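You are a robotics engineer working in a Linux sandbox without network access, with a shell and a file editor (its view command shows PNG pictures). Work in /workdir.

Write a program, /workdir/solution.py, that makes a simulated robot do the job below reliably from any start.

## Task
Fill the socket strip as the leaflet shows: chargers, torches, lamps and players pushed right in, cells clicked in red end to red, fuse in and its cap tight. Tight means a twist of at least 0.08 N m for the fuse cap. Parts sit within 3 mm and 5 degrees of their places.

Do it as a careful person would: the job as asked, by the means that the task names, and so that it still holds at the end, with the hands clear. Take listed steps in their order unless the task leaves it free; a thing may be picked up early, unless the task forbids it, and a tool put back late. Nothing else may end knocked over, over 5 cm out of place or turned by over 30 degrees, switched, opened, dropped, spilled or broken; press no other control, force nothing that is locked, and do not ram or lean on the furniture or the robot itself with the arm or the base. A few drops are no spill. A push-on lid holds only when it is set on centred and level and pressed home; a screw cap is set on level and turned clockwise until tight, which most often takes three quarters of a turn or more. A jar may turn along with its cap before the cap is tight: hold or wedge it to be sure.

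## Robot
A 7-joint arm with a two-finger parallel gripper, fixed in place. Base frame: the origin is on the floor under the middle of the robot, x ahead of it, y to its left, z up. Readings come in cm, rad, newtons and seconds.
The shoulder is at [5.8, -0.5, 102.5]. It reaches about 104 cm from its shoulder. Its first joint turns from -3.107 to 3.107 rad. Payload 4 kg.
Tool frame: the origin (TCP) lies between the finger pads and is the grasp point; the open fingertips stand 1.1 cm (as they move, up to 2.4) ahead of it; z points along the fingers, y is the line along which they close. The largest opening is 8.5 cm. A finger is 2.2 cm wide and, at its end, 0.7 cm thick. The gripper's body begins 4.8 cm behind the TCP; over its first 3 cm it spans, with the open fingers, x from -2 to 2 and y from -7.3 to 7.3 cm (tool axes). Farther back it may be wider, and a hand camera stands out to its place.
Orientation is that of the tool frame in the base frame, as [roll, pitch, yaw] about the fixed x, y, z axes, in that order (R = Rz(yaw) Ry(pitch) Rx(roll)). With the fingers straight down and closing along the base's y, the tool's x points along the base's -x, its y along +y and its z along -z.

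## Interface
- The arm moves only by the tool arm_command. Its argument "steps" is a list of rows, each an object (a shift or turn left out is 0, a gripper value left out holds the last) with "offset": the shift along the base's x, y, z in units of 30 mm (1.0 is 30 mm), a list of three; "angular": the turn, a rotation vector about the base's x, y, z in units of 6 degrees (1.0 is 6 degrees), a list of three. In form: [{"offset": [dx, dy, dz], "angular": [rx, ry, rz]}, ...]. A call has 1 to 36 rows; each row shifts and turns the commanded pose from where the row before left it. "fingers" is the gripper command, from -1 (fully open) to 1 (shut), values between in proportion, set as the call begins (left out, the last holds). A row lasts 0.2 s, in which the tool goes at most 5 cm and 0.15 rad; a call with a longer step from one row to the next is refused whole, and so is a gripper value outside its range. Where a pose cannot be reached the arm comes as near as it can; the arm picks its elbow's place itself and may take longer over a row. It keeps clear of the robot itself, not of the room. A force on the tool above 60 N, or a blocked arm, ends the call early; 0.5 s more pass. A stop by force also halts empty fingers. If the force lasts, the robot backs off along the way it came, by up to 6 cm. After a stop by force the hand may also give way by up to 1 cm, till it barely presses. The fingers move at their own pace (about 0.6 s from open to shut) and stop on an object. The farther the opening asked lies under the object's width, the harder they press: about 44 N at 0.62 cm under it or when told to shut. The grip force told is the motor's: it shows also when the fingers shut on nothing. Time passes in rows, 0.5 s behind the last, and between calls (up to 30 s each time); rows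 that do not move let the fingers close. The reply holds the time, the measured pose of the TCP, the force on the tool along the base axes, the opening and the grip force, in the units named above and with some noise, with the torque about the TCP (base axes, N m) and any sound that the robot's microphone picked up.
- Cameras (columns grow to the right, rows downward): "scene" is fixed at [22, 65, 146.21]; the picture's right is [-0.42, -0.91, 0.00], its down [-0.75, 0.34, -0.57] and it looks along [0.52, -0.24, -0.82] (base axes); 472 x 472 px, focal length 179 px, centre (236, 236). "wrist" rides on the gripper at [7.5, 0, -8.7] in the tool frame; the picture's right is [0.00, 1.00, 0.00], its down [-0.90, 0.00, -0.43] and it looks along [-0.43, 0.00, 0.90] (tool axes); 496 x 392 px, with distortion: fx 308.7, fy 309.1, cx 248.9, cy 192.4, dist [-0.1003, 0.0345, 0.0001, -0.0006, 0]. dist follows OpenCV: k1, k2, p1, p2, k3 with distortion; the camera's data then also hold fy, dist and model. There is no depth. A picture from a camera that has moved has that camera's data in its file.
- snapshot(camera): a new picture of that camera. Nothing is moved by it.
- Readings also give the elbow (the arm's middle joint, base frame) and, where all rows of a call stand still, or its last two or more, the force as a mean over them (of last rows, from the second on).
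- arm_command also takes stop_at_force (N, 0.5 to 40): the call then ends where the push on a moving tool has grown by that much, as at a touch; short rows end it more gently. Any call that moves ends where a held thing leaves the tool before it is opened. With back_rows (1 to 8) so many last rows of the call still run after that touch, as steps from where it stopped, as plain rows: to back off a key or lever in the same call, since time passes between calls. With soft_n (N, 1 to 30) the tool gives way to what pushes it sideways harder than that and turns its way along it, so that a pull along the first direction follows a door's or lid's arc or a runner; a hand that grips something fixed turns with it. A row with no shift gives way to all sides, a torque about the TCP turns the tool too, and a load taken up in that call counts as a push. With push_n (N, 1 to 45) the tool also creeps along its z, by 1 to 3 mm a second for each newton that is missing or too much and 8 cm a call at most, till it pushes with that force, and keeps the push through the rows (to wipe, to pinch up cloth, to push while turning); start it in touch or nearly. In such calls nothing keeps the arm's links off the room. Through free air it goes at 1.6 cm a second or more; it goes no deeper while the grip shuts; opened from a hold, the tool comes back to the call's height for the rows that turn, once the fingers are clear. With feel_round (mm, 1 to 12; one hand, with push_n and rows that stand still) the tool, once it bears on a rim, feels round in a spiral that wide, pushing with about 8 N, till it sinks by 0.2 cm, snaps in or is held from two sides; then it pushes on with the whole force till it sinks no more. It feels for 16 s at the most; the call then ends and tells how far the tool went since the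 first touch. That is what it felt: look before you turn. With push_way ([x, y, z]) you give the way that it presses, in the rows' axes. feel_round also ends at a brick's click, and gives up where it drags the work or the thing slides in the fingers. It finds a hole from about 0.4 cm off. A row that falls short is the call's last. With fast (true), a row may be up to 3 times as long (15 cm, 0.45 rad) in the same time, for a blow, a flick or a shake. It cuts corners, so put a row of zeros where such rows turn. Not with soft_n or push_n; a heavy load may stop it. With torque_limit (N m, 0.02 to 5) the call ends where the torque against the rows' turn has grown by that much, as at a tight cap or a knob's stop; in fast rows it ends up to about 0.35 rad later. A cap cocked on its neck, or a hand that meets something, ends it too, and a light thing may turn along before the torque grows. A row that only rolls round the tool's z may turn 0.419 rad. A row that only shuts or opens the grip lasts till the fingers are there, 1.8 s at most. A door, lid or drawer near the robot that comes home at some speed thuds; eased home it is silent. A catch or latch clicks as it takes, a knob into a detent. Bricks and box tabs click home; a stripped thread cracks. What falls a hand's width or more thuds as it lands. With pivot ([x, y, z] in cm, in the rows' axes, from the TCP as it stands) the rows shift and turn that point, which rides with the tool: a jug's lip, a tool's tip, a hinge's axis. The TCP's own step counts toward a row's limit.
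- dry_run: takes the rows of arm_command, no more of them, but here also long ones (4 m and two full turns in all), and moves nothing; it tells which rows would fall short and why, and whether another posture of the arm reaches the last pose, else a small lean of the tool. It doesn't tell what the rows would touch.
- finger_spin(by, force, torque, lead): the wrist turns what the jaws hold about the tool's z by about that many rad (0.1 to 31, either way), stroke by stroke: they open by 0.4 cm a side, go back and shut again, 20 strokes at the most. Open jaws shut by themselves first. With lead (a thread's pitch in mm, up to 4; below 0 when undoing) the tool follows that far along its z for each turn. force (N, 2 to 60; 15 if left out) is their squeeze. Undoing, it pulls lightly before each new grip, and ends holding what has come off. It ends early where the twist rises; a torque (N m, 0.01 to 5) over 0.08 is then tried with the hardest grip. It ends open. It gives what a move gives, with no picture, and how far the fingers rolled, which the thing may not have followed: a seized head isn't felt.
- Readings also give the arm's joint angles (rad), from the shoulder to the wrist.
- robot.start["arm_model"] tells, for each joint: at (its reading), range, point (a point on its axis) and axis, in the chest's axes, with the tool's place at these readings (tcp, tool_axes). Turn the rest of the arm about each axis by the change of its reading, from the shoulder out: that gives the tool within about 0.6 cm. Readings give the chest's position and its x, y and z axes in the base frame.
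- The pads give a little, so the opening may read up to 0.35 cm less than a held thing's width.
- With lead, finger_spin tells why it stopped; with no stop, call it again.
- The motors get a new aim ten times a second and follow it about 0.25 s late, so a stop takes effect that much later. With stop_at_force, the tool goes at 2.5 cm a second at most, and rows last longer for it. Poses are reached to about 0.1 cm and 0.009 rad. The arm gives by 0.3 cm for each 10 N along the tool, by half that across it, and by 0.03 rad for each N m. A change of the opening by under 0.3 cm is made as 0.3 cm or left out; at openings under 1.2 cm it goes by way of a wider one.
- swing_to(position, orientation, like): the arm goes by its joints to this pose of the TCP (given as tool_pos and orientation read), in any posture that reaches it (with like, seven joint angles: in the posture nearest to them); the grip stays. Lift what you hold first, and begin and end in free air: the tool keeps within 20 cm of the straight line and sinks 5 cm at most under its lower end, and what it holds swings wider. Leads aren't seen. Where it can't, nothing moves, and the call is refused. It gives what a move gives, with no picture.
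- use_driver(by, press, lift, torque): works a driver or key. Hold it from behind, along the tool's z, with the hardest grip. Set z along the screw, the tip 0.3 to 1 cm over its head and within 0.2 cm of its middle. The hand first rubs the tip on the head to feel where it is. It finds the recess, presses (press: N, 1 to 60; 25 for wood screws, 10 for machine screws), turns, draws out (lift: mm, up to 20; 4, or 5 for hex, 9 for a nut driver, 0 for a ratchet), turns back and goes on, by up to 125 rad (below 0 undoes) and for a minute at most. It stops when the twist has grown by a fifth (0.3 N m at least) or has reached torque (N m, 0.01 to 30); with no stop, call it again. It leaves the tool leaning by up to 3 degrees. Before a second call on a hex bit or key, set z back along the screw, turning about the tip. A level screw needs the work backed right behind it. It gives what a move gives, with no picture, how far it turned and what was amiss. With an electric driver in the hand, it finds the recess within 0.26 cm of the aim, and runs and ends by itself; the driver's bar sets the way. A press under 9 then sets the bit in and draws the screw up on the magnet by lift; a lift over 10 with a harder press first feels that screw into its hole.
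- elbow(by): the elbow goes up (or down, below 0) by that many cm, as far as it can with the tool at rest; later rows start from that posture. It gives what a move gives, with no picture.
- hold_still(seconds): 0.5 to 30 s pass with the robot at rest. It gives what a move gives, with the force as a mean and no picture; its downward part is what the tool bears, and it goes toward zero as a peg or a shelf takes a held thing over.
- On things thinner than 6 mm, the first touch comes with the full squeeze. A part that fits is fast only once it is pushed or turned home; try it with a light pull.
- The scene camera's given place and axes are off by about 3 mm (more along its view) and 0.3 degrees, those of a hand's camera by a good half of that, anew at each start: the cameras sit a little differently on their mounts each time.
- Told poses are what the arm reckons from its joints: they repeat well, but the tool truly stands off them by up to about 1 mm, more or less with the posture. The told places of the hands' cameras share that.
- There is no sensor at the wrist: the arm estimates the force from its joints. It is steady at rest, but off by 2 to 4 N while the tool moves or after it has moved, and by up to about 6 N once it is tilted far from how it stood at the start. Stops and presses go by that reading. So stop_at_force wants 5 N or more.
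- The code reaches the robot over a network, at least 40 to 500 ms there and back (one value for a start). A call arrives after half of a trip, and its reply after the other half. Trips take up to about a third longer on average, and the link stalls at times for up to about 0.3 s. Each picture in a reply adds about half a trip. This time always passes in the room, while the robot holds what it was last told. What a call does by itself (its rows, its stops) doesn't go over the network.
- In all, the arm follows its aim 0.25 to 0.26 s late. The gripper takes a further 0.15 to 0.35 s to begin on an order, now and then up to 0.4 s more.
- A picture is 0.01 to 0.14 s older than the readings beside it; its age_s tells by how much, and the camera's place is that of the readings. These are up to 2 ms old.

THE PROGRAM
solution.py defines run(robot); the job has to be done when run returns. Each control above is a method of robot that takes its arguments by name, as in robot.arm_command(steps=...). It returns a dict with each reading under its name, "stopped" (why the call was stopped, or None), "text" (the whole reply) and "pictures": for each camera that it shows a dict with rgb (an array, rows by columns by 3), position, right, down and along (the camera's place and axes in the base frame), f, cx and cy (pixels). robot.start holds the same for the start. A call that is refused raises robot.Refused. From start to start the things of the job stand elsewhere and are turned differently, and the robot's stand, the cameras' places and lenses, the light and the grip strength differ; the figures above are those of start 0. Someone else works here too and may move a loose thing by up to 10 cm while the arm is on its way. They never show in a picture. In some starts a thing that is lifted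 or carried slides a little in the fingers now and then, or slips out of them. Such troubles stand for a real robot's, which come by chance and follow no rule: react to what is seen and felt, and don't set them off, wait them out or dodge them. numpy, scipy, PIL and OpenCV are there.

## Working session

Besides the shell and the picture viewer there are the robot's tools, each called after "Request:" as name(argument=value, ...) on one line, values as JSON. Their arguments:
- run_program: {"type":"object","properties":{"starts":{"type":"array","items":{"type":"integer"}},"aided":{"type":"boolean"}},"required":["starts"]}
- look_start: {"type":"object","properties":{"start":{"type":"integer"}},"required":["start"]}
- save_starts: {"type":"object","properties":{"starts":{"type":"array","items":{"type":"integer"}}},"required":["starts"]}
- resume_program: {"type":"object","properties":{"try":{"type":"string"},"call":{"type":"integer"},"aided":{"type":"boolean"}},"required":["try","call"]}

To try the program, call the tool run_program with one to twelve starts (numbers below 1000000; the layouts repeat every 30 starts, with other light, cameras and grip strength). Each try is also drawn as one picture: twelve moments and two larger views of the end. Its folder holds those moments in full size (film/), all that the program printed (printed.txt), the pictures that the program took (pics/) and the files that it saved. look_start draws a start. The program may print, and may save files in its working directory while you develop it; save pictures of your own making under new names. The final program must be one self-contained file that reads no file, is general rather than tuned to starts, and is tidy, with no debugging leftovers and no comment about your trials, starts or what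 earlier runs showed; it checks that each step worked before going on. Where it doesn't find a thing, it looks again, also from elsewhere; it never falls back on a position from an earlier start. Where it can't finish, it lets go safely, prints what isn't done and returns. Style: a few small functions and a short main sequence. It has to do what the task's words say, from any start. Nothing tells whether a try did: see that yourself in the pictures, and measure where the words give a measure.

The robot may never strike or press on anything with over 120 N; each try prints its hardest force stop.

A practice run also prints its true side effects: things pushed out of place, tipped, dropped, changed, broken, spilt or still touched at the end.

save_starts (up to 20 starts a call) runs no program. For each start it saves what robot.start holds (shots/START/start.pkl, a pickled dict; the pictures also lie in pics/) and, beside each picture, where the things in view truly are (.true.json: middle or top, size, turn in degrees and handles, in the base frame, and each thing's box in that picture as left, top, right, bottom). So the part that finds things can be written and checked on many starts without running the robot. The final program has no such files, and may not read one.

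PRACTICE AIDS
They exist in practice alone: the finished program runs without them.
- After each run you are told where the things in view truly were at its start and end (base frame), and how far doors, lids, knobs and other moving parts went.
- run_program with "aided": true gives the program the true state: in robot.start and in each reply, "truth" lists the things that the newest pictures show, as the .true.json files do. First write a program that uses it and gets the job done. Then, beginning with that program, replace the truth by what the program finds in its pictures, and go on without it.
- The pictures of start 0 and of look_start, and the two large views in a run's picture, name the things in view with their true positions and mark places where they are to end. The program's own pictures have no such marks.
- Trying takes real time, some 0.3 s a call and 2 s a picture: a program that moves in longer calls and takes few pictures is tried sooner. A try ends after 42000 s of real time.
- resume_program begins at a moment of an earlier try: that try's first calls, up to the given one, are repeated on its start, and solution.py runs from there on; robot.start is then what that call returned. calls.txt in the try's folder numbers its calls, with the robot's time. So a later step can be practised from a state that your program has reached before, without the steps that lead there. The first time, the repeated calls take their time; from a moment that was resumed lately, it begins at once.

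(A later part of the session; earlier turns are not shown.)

View /workdir/pics/m0.png

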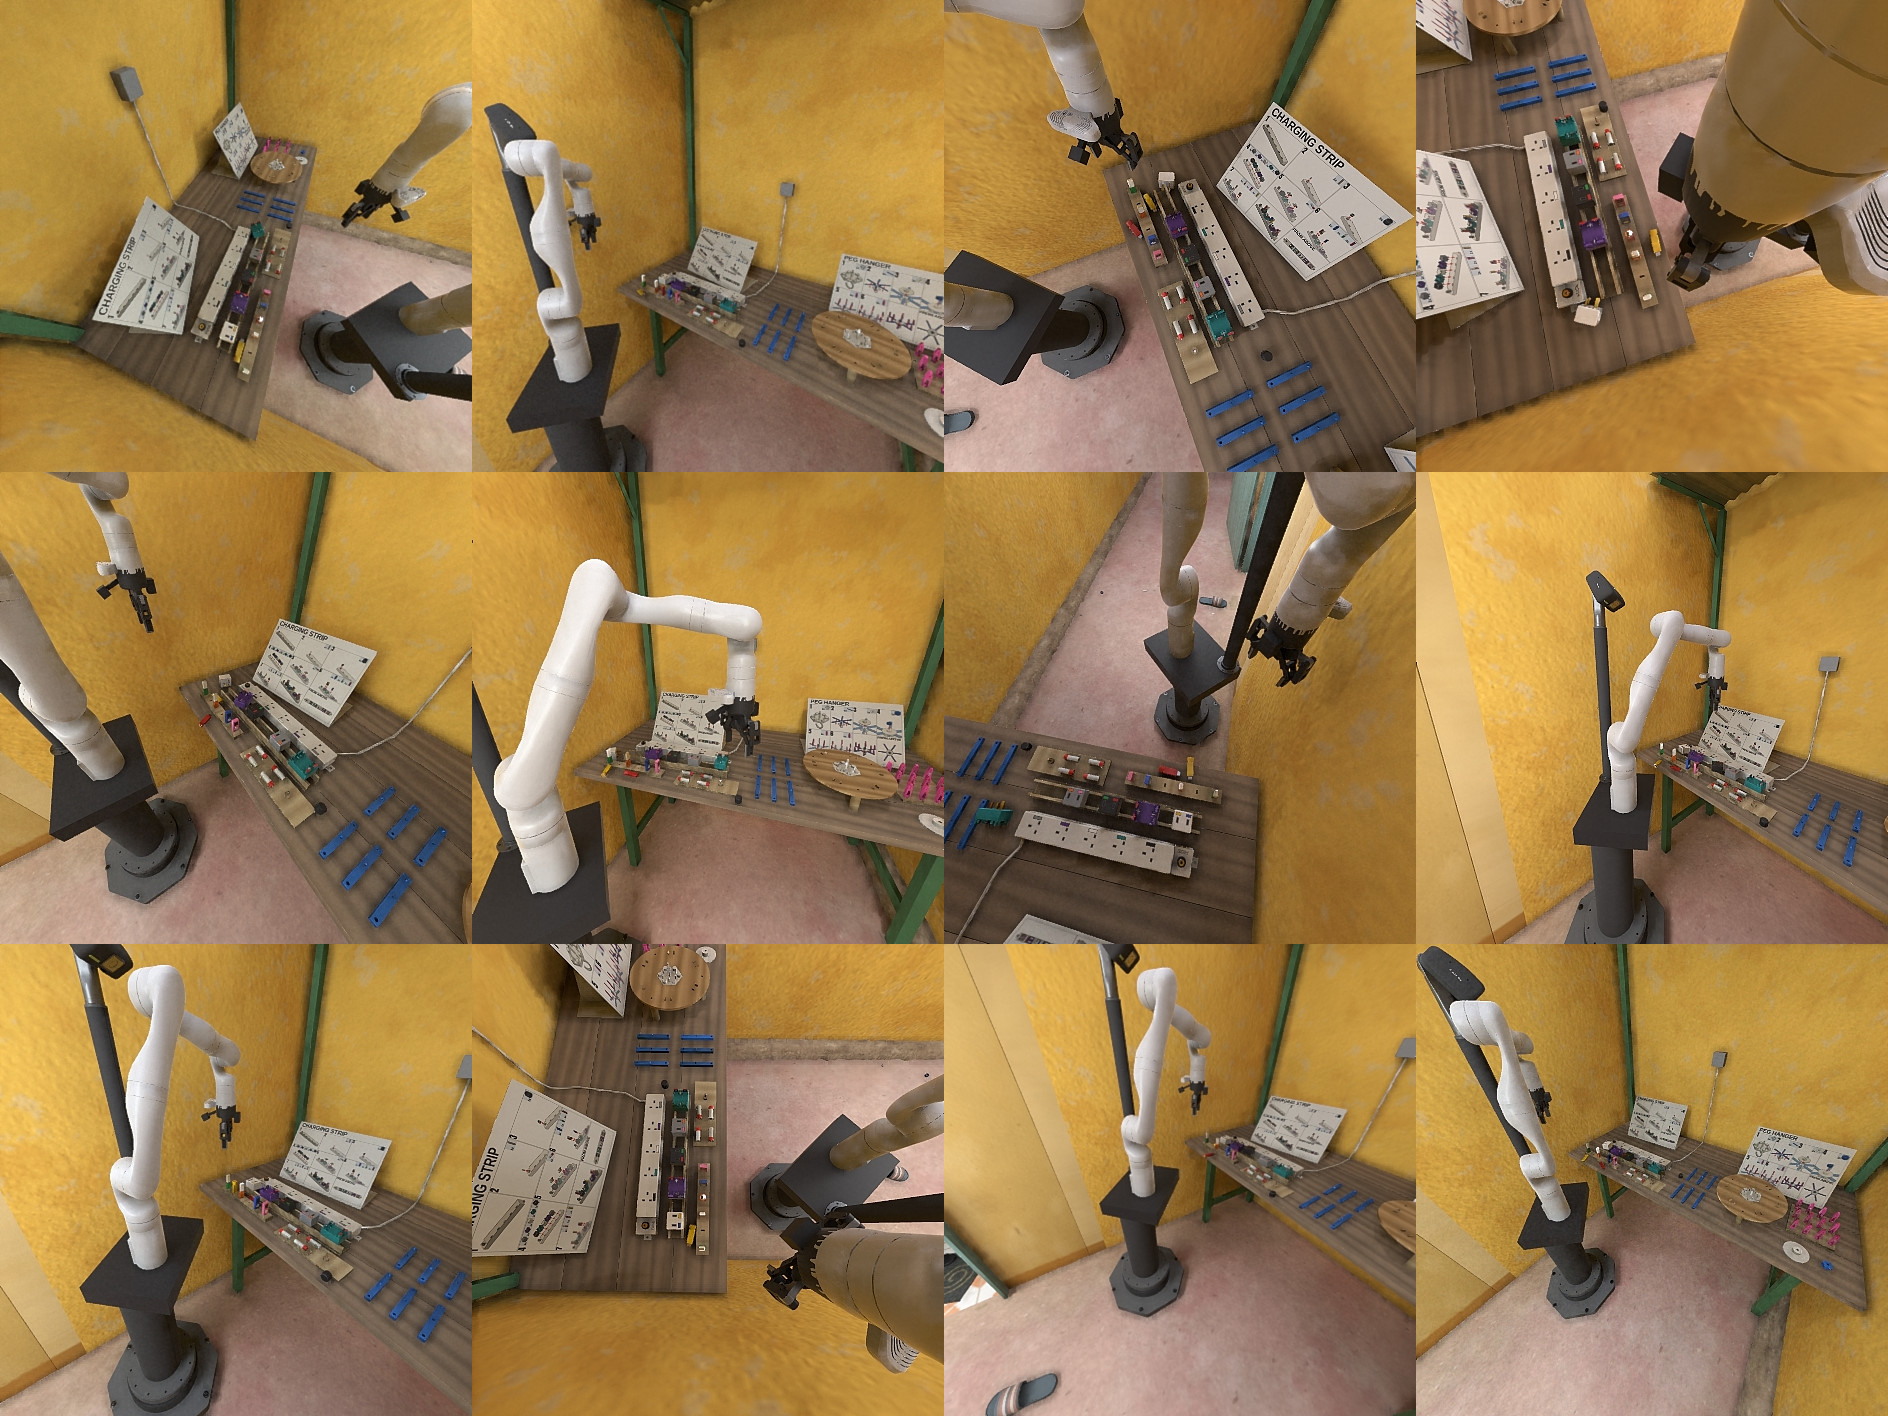

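```bash
cd /workdir; cat > solution.py <<'E'
import numpy as np, pickle, time
from scipy.spatial.transform import Rotation as Rot
def pose(r): return np.array(r['tool_pos']), Rot.from_euler('xyz', r['orientation']).as_matrix()
def run(robot):
    st={'r':robot.start}
    print([k for k in robot.start], dir(robot))
    a=np.radians(-45); B=Rot.from_euler('z',a).as_matrix(); o=np.array([51.7,34.5,0])
    def go(p,R):
        p0,R0=pose(st['r']); d=p-p0; w=Rot.from_matrix(R@R0.T).as_rotvec()
        n=int(max(np.ceil(np.linalg.norm(d)/4),np.ceil(np.linalg.norm(w)/0.14),1))
        rows=[dict(offset=list(d/n/3),angular=list(np.degrees(w)/n/6))]*n
        r=robot.arm_command(steps=rows); st['r']=r
        print(r['text'], list(r), list(r.get('pictures',{})))
        print('err',pose(r)[0]-p)
    def look(target,tilt,dist,side=0):
        # camera looks at target (bench frame), picture up = -v ; tilt from vertical toward +v
        al=np.array([np.sin(side),np.sin(tilt)*np.cos(side),-np.cos(tilt)*np.cos(side)])
        right=np.array([-1.,0,0]); right-=al*(right@al); right/=np.linalg.norm(right)
        down=np.cross(al,right)
        C=np.column_stack([right,down,al]); Ct=np.column_stack([[0,1,0],[-0.9024,0,-0.4311],[-0.4311,0,0.9024]])
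        R=B@C@Ct.T; pc=o+B@(np.array(target)-al*dist)
        go(pc-R@np.array([7.5,0,-8.7]),R)
        r=robot.snapshot(camera='wrist'); print(r['text'][:300]); 
        pics.append((r['pictures']['wrist'],pose(st['r']),r.get('truth')))
    pics=[]
    look([0,0,74],0.2,42)
    look([-15,0,74],0.2,28)
    look([15,0,74],0.2,28)
    look([0,32,86],0.9,38)
    look([-10,32,92],0.9,22)
    look([10,32,92],0.9,22)
    look([-10,28,84],0.9,22)
    look([10,28,84],0.9,22)
    pickle.dump(pics,open('pics.pkl','wb'))
E
```

```text
(no output)
```

Request:
run_program(starts=[1], aided=true)

```text
start 1: the program ran to its end; ended at 25 s after 16 calls; force stops 0; side effects: none; picture: runs/004_start1/film.png
truly, at the start (base frame, cm): fuse middle [62.9, 11.3, 75.1], turned -45.0 degrees; black usb charger middle [51.7, 34.5, 76.7], turned -45.0 degrees; red usb torch middle [36.0, 38.2, 77.1], turned -45.0 degrees; green usb lamp middle [25.4, 48.8, 77.7], turned -45.0 degrees; teal cell charger middle [66.4, 19.9, 76.9], turned -45.0 degrees; rechargeable cell middle [53.9, 23.5, 74.9], turned -45.0 degrees; rechargeable cell middle [50.7, 20.3, 74.9], turned 135.0 degrees; white usb charger middle [37.0, 49.2, 76.7], turned -45.0 degrees; blue usb player middle [39.6, 34.7, 76.9], turned -45.0 degrees; yellow usb torch middle [23.7, 44.7, 73.8], turned 117.0 degrees; purple cell charger middle [44.3, 41.9, 76.9], turned -45.0 degrees; rechargeable cell middle [59.8, 17.4, 74.9], turned 135.0 degrees; rechargeable cell middle [56.8, 14.4, 74.9], turned -45.0 degrees; grey usb charger middle [59.1, 27.2, 76.7], turned -45.0 degrees; pink usb player middle [43.1, 31.1, 76.9], turned -45.0 degrees; orange usb lamp middle [32.5, 41.7, 77.7], turned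 -45.0 degrees
truly, at the end (base frame, cm): black usb charger middle [51.7, 34.5, 76.7], turned -45.0 degrees; red usb torch middle [36.0, 38.2, 77.1], turned -45.0 degrees; teal cell charger middle [66.4, 19.9, 76.9], turned -45.0 degrees; rechargeable cell middle [50.7, 20.3, 74.9], turned 135.0 degrees; white usb charger middle [37.0, 49.2, 76.7], turned -45.0 degrees; blue usb player middle [39.6, 34.7, 76.9], turned -45.0 degrees; yellow usb torch middle [23.7, 44.7, 73.8], turned 117.0 degrees; purple cell charger middle [44.3, 41.9, 76.9], turned -45.0 degrees; rechargeable cell middle [59.8, 17.4, 74.9], turned 135.0 degrees; rechargeable cell middle [56.8, 14.4, 74.9], turned -45.0 degrees; grey usb charger middle [59.1, 27.2, 76.7], turned -45.0 degrees; pink usb player middle [43.1, 31.1, 76.9], turned -45.0 degrees; orange usb lamp middle [32.5, 41.7, 77.7], turned -45.0 degrees; fuse cap middle [66.6, 0.3, 74.1], turned 45.0 degrees; leaflet middle [71.9, 55.7, 86.3], turned -54.0 degrees; hanger arm middle [88.2, 16.0, 73.9], turned 45.0 degrees
h', 'finger_force', 'joint angles', 'elbow', "joints allow a turn about the tool's z of", 'chest position', 'chest axes', 'truth', 'pictures'] []
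err [-0.0563901  -0.05852573 -0.12904772]
taken
time_s: 19.2
tool_pos: [66.64, 55.06, 101.09]
orientation: [3.14, 0.457, -2.356]
ft_force: [0.7, 0.9, 0.5]
ft_torque: [-0.38, 0.3, 0.0]
width: 8.53
finger_force: 0.0
joint angles: [0.672, 1.236, -1.806, 0.171, 1.77, 1.485, 3.082]
elbow: [37.81, 23.6, 116.89]
out of reach, approached as far as the arm can: row 2 (row 2: joint 7 at its end (1 is at the shoulder); short by 2.1 cm and 0.0 rad)
joints allow a turn about the tool's z of: [6.109, 0.0]
chest position: [-0.01, -0.0, 102.48]
chest axes: [[1.0, 0.0, 0.0], [0.0, 1.0, 0.0], [0.0, 0.0, 1.0]] ['stopped', 'text', 'time_s', 'tool_pos', 'orientation', 'ft_force', 'ft_torque', 'width', 'finger_force', 'joint angles', 'elbow', 'out of reach, approached as far as the arm can', "joints allow a turn about the tool's z of", 'chest position', 'chest axes', 'truth', 'pictures'] []
err [-10.03852573   9.7236099   -0.05904772]
taken
time_s: 21.6
tool_pos: [59.74, 56.55, 93.01]
orientation: [-3.14, 0.459, -2.36]
ft_force: [3.0, -0.9, -2.3]
ft_torque: [-0.05, 0.23, 0.18]
width: 8.53
finger_force: 0.0
joint angles: [0.475, 1.372, -1.773, 0.843, 1.794, 1.461, 2.604]
elbow: [43.21, 17.7, 111.42]
joints allow a turn about the tool's z of: [5.76, -0.349]
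chest position: [-0.01, -0.0, 102.48]
chest axes: [[1.0, 0.0, 0.0], [0.0, 1.0, 0.0], [0.0, 0.0, 1.0]] ['stopped', 'text', 'time_s', 'tool_pos', 'orientation', 'ft_force', 'ft_torque', 'width', 'finger_force', 'joint angles', 'elbow', "joints allow a turn about the tool's z of", 'chest position', 'chest axes', 'truth', 'pictures'] []
err [ 0.03203702 -0.1000986  -0.13904772]
taken
time_s: 24.1
tool_pos: [73.83, 42.64, 93.18]
orientation: [3.138, 0.456, -2.355]
ft_force: [0.0, 0.8, -2.0]
ft_torque: [-0.41, 0.01, -0.15]
width: 8.53
finger_force: 0.1
joint angles: [0.257, 1.379, -1.815, 0.651, 1.703, 1.417, 3.014]
elbow: [46.19, 9.22, 111.11]
joints allow a turn about the tool's z of: [6.109, 0.0]
chest position: [-0.01, 0.01, 102.48]
chest axes: [[1.0, -0.0001, 0.0], [0.0001, 1.0, -0.0001], [0.0, 0.0001, 1.0]] ['stopped', 'text', 'time_s', 'tool_pos', 'orientation', 'ft_force', 'ft_torque', 'width', 'finger_force', 'joint angles', 'elbow', "joints allow a turn about the tool's z of", 'chest position', 'chest axes', 'truth', 'pictures'] []
err [-0.0200986   0.13203702  0.03095228]
taken
```

```bash
cd /workdir; ls -R runs/004_start1; head -c 3500 runs/004_start1/printed.txt; cat runs/004_start1/calls.txt | cut -c1-300 | head
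```

```text
runs/004_start1:
calls.txt
film
film.png
pics
pics.pkl
printed.txt
solution.py

runs/004_start1/film:
00_0s.png
01_0s.png
02_6s.png
03_6s.png
04_13s.png
05_13s.png
06_19s.png
07_19s.png
08_24s.png
09_24s.png
10_25s.png
11_25s.png

runs/004_start1/pics:
000_scene.json
000_scene.png
000_wrist.json
000_wrist.png
002_wrist.json
002_wrist.png
005_wrist.json
005_wrist.png
007_wrist.json
007_wrist.png
010_wrist.json
010_wrist.png
012_wrist.json
012_wrist.png
015_wrist.json
015_wrist.png
017_wrist.json
017_wrist.png
019_wrist.json
019_wrist.png
['stopped', 'text', 'time_s', 'tool_pos', 'orientation', 'ft_force', 'ft_torque', 'width', 'finger_force', 'joint angles', 'elbow', 'chest position', 'chest axes', 'truth', 'pictures', 'arm_model'] ['Refused', '__class__', '__delattr__', '__dict__', '__dir__', '__doc__', '__eq__', '__firstlineno__', '__format__', '__ge__', '__getattr__', '__getattribute__', '__getstate__', '__gt__', '__hash__', '__init__', '__init_subclass__', '__le__', '__lt__', '__module__', '__ne__', '__new__', '__reduce__', '__reduce_ex__', '__repr__', '__setattr__', '__sizeof__', '__static_attributes__', '__str__', '__subclasshook__', '__weakref__', '_answer', '_n', 'start']
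time_s: 3.3
tool_pos: [49.54, 32.24, 104.97]
orientation: [3.137, -0.246, -2.36]
ft_force: [0.4, 0.2, 0.5]
ft_torque: [-0.1, -0.11, 0.16]
width: 8.53
finger_force: 0.1
joint angles: [0.461, 0.88, -0.691, 0.635, 0.496, 1.977, 3.061]
elbow: [35.09, 13.7, 129.6]
joints allow a turn about the tool's z of: [6.283, 0.0]
chest position: [-0.01, -0.0, 102.48]
chest axes: [[1.0, -0.0001, 0.0], [0.0001, 1.0, 0.0], [0.0, 0.0, 1.0]] ['stopped', 'text', 'time_s', 'tool_pos', 'orientation', 'ft_force', 'ft_torque', 'width', 'finger_force', 'joint angles', 'elbow', "joints allow a turn about the tool's z of", 'chest position', 'chest axes', 'truth', 'pictures'] []
err [ 0.09196038 -0.00803962  0.07091829]
taken
time_s: 6.2
tool_pos: [40.7, 44.92, 91.13]
orientation: [-3.133, -0.243, -2.356]
ft_force: [0.8, -0.8, -0.6]
ft_torque: [0.1, 0.03, -0.13]
width: 8.53
finger_force: 0.0
joint angles: [0.672, 1.007, -0.677, 0.848, 0.482, 1.658, 2.763]
elbow: [34.08, 21.52, 125.3]
joints allow a turn about the tool's z of: [6.283, -0.349]
chest position: [-0.01, -0.0, 102.48]
chest axes: [[1.0, 0.0001, 0.0], [-0.0001, 1.0, 0.0], [0.0, 0.0, 1.0]] ['stopped', 'text', 'time_s', 'tool_pos', 'orientation', 'ft_force', 'ft_torque', 'width', 'finger_force', 'joint angles', 'elbow', "joints allow a turn about the tool's z of", 'chest position', 'chest axes', 'truth', 'pictures'] []
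err [-0.10816394  0.09863263 -0.04814962]
taken
time_s: 10.1
tool_pos: [60.61, 24.88, 91.11]
orientation: [3.14, -0.246, -2.354]
ft_force: [0.4, -1.1, -0.2]
ft_torque: [0.07, 0.08, 0.09]
width: 8.53
finger_force: 0.1
joint angles: [0.206, 1.328, -1.639, 0.63, 1.459, 2.051, 3.065]
elbow: [46.1, 7.2, 113.19]
out of reach, approached as far as the arm can: row 8 (row 8: joint 6, 7 at its end (1 is at the shoulder); short by 2.0 cm and 0.0 rad)
joints allow a turn about the tool's z of: [6.109, 0.0]
chest position: [-0.01, -0.0, 102.48]
chest axes: [[1.0, 0.0, 0.0], [0.0, 1.0, 0.0], [0.0, 0.0, 1.0]] ['stopped', 'text', 'time_s', 'tool_pos', 'orientation', 'ft_force', 'ft_torque', 'width', 'finger_force', 'joint angles', 'elbow', 'out of reach, approached as far as the arm can', "joints allow a turn about the tool's z of", 'chest position', 'chest axes', 'truth', 'pictures'] []
err [-1.41136737  1.27183606 -0.06814962]
taken
time_s: 13.3
tool_pos: [60.64, 43.67, 105.27]
orientation: [-3.142, 0.458, -2.358]
ft_force: [1.8, 0.7, -2.0]
ft_torque: [-0.19, 0.14, -0.05]
width: 8.53
finger_force: 0.1
joint angles: [0.185, 1.089, -1.663, 1.007, 1.407, 1.485, 2.676]
elbow: [42.6, 5.59, 122.51]
joints allow a turn about the tool's z of: [5.934, -0.349]
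chest position: [-0.01, -0.0, 102.48]
chest axes: [[1.0, 0.0, 0.0], [0.0, 1.0, 0.0], [0.0, 0.0, 1.0]] ['stopped', 'text', 'time_s', 'tool_pos', 'orientation', 'ft_force', 'ft_torque', 'width', 'finger_force', 'joint a1 3.3 s arm_command
2 3.7 s snapshot
3 6.2 s arm_command
4 6.5 s snapshot
5 10.1 s arm_command
6 10.6 s snapshot
7 13.3 s arm_command
8 13.6 s snapshot
9 16.4 s arm_command
10 16.9 s snapshot
```

View /workdir/runs/004_start1/film.png

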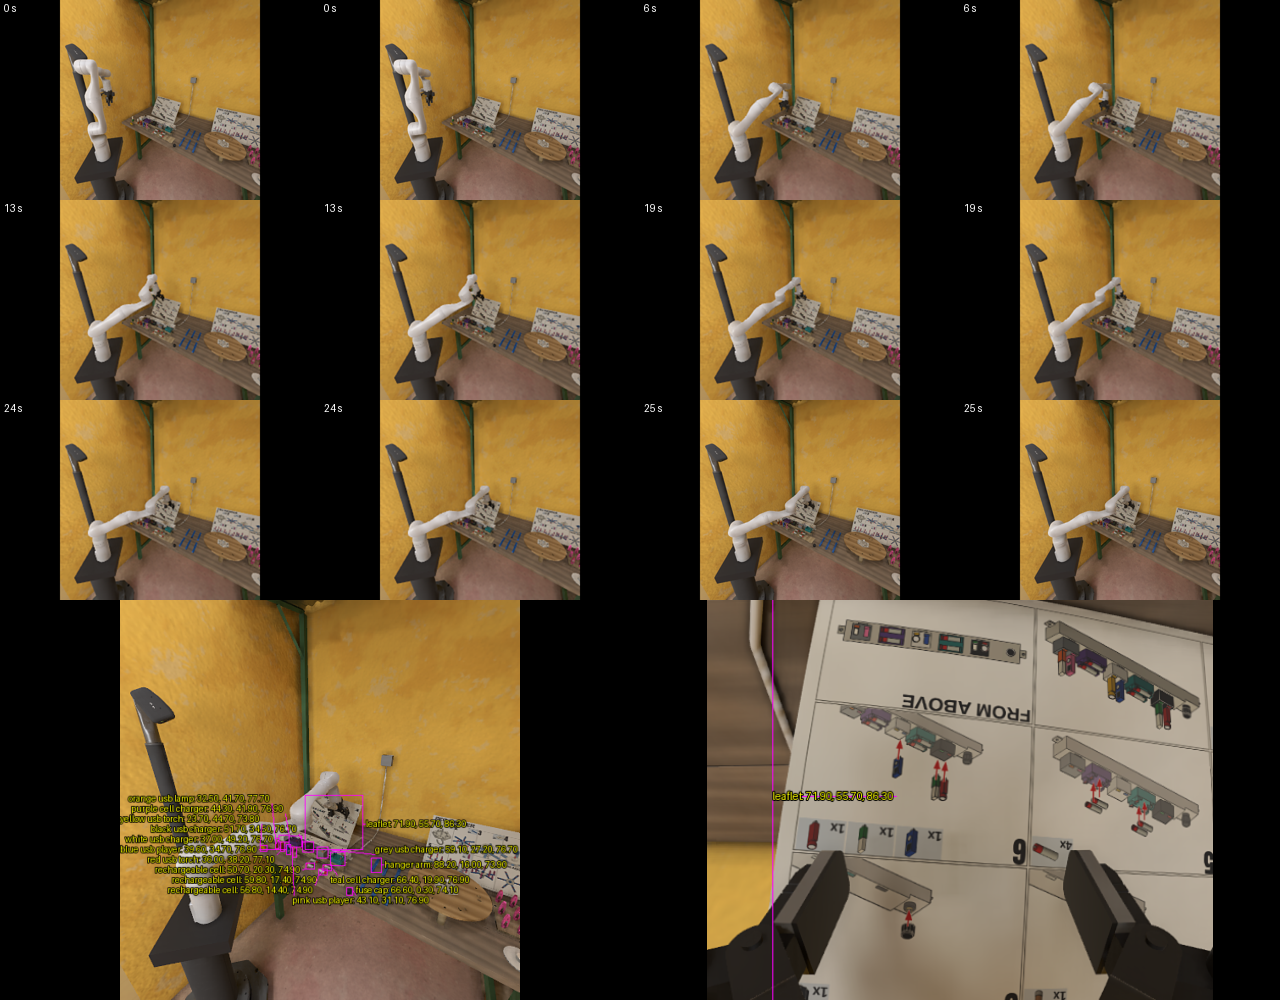

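```bash
cd /workdir; python3 -c "
import cv2,numpy as np,glob
fs=sorted(glob.glob('runs/004_start1/pics/0*_wrist.png'))[1:]
ims=[cv2.resize(cv2.imread(f)[::-1,::-1],None,fx=2,fy=2,interpolation=cv2.INTER_CUBIC) for f in fs]
cv2.imwrite('pics/a.png',np.vstack([np.hstack(ims[0:2]),np.hstack(ims[2:4])]))
cv2.imwrite('pics/b.png',np.vstack([np.hstack(ims[4:6]),np.hstack(ims[6:8])]))
"
```

```text
(no output)
```

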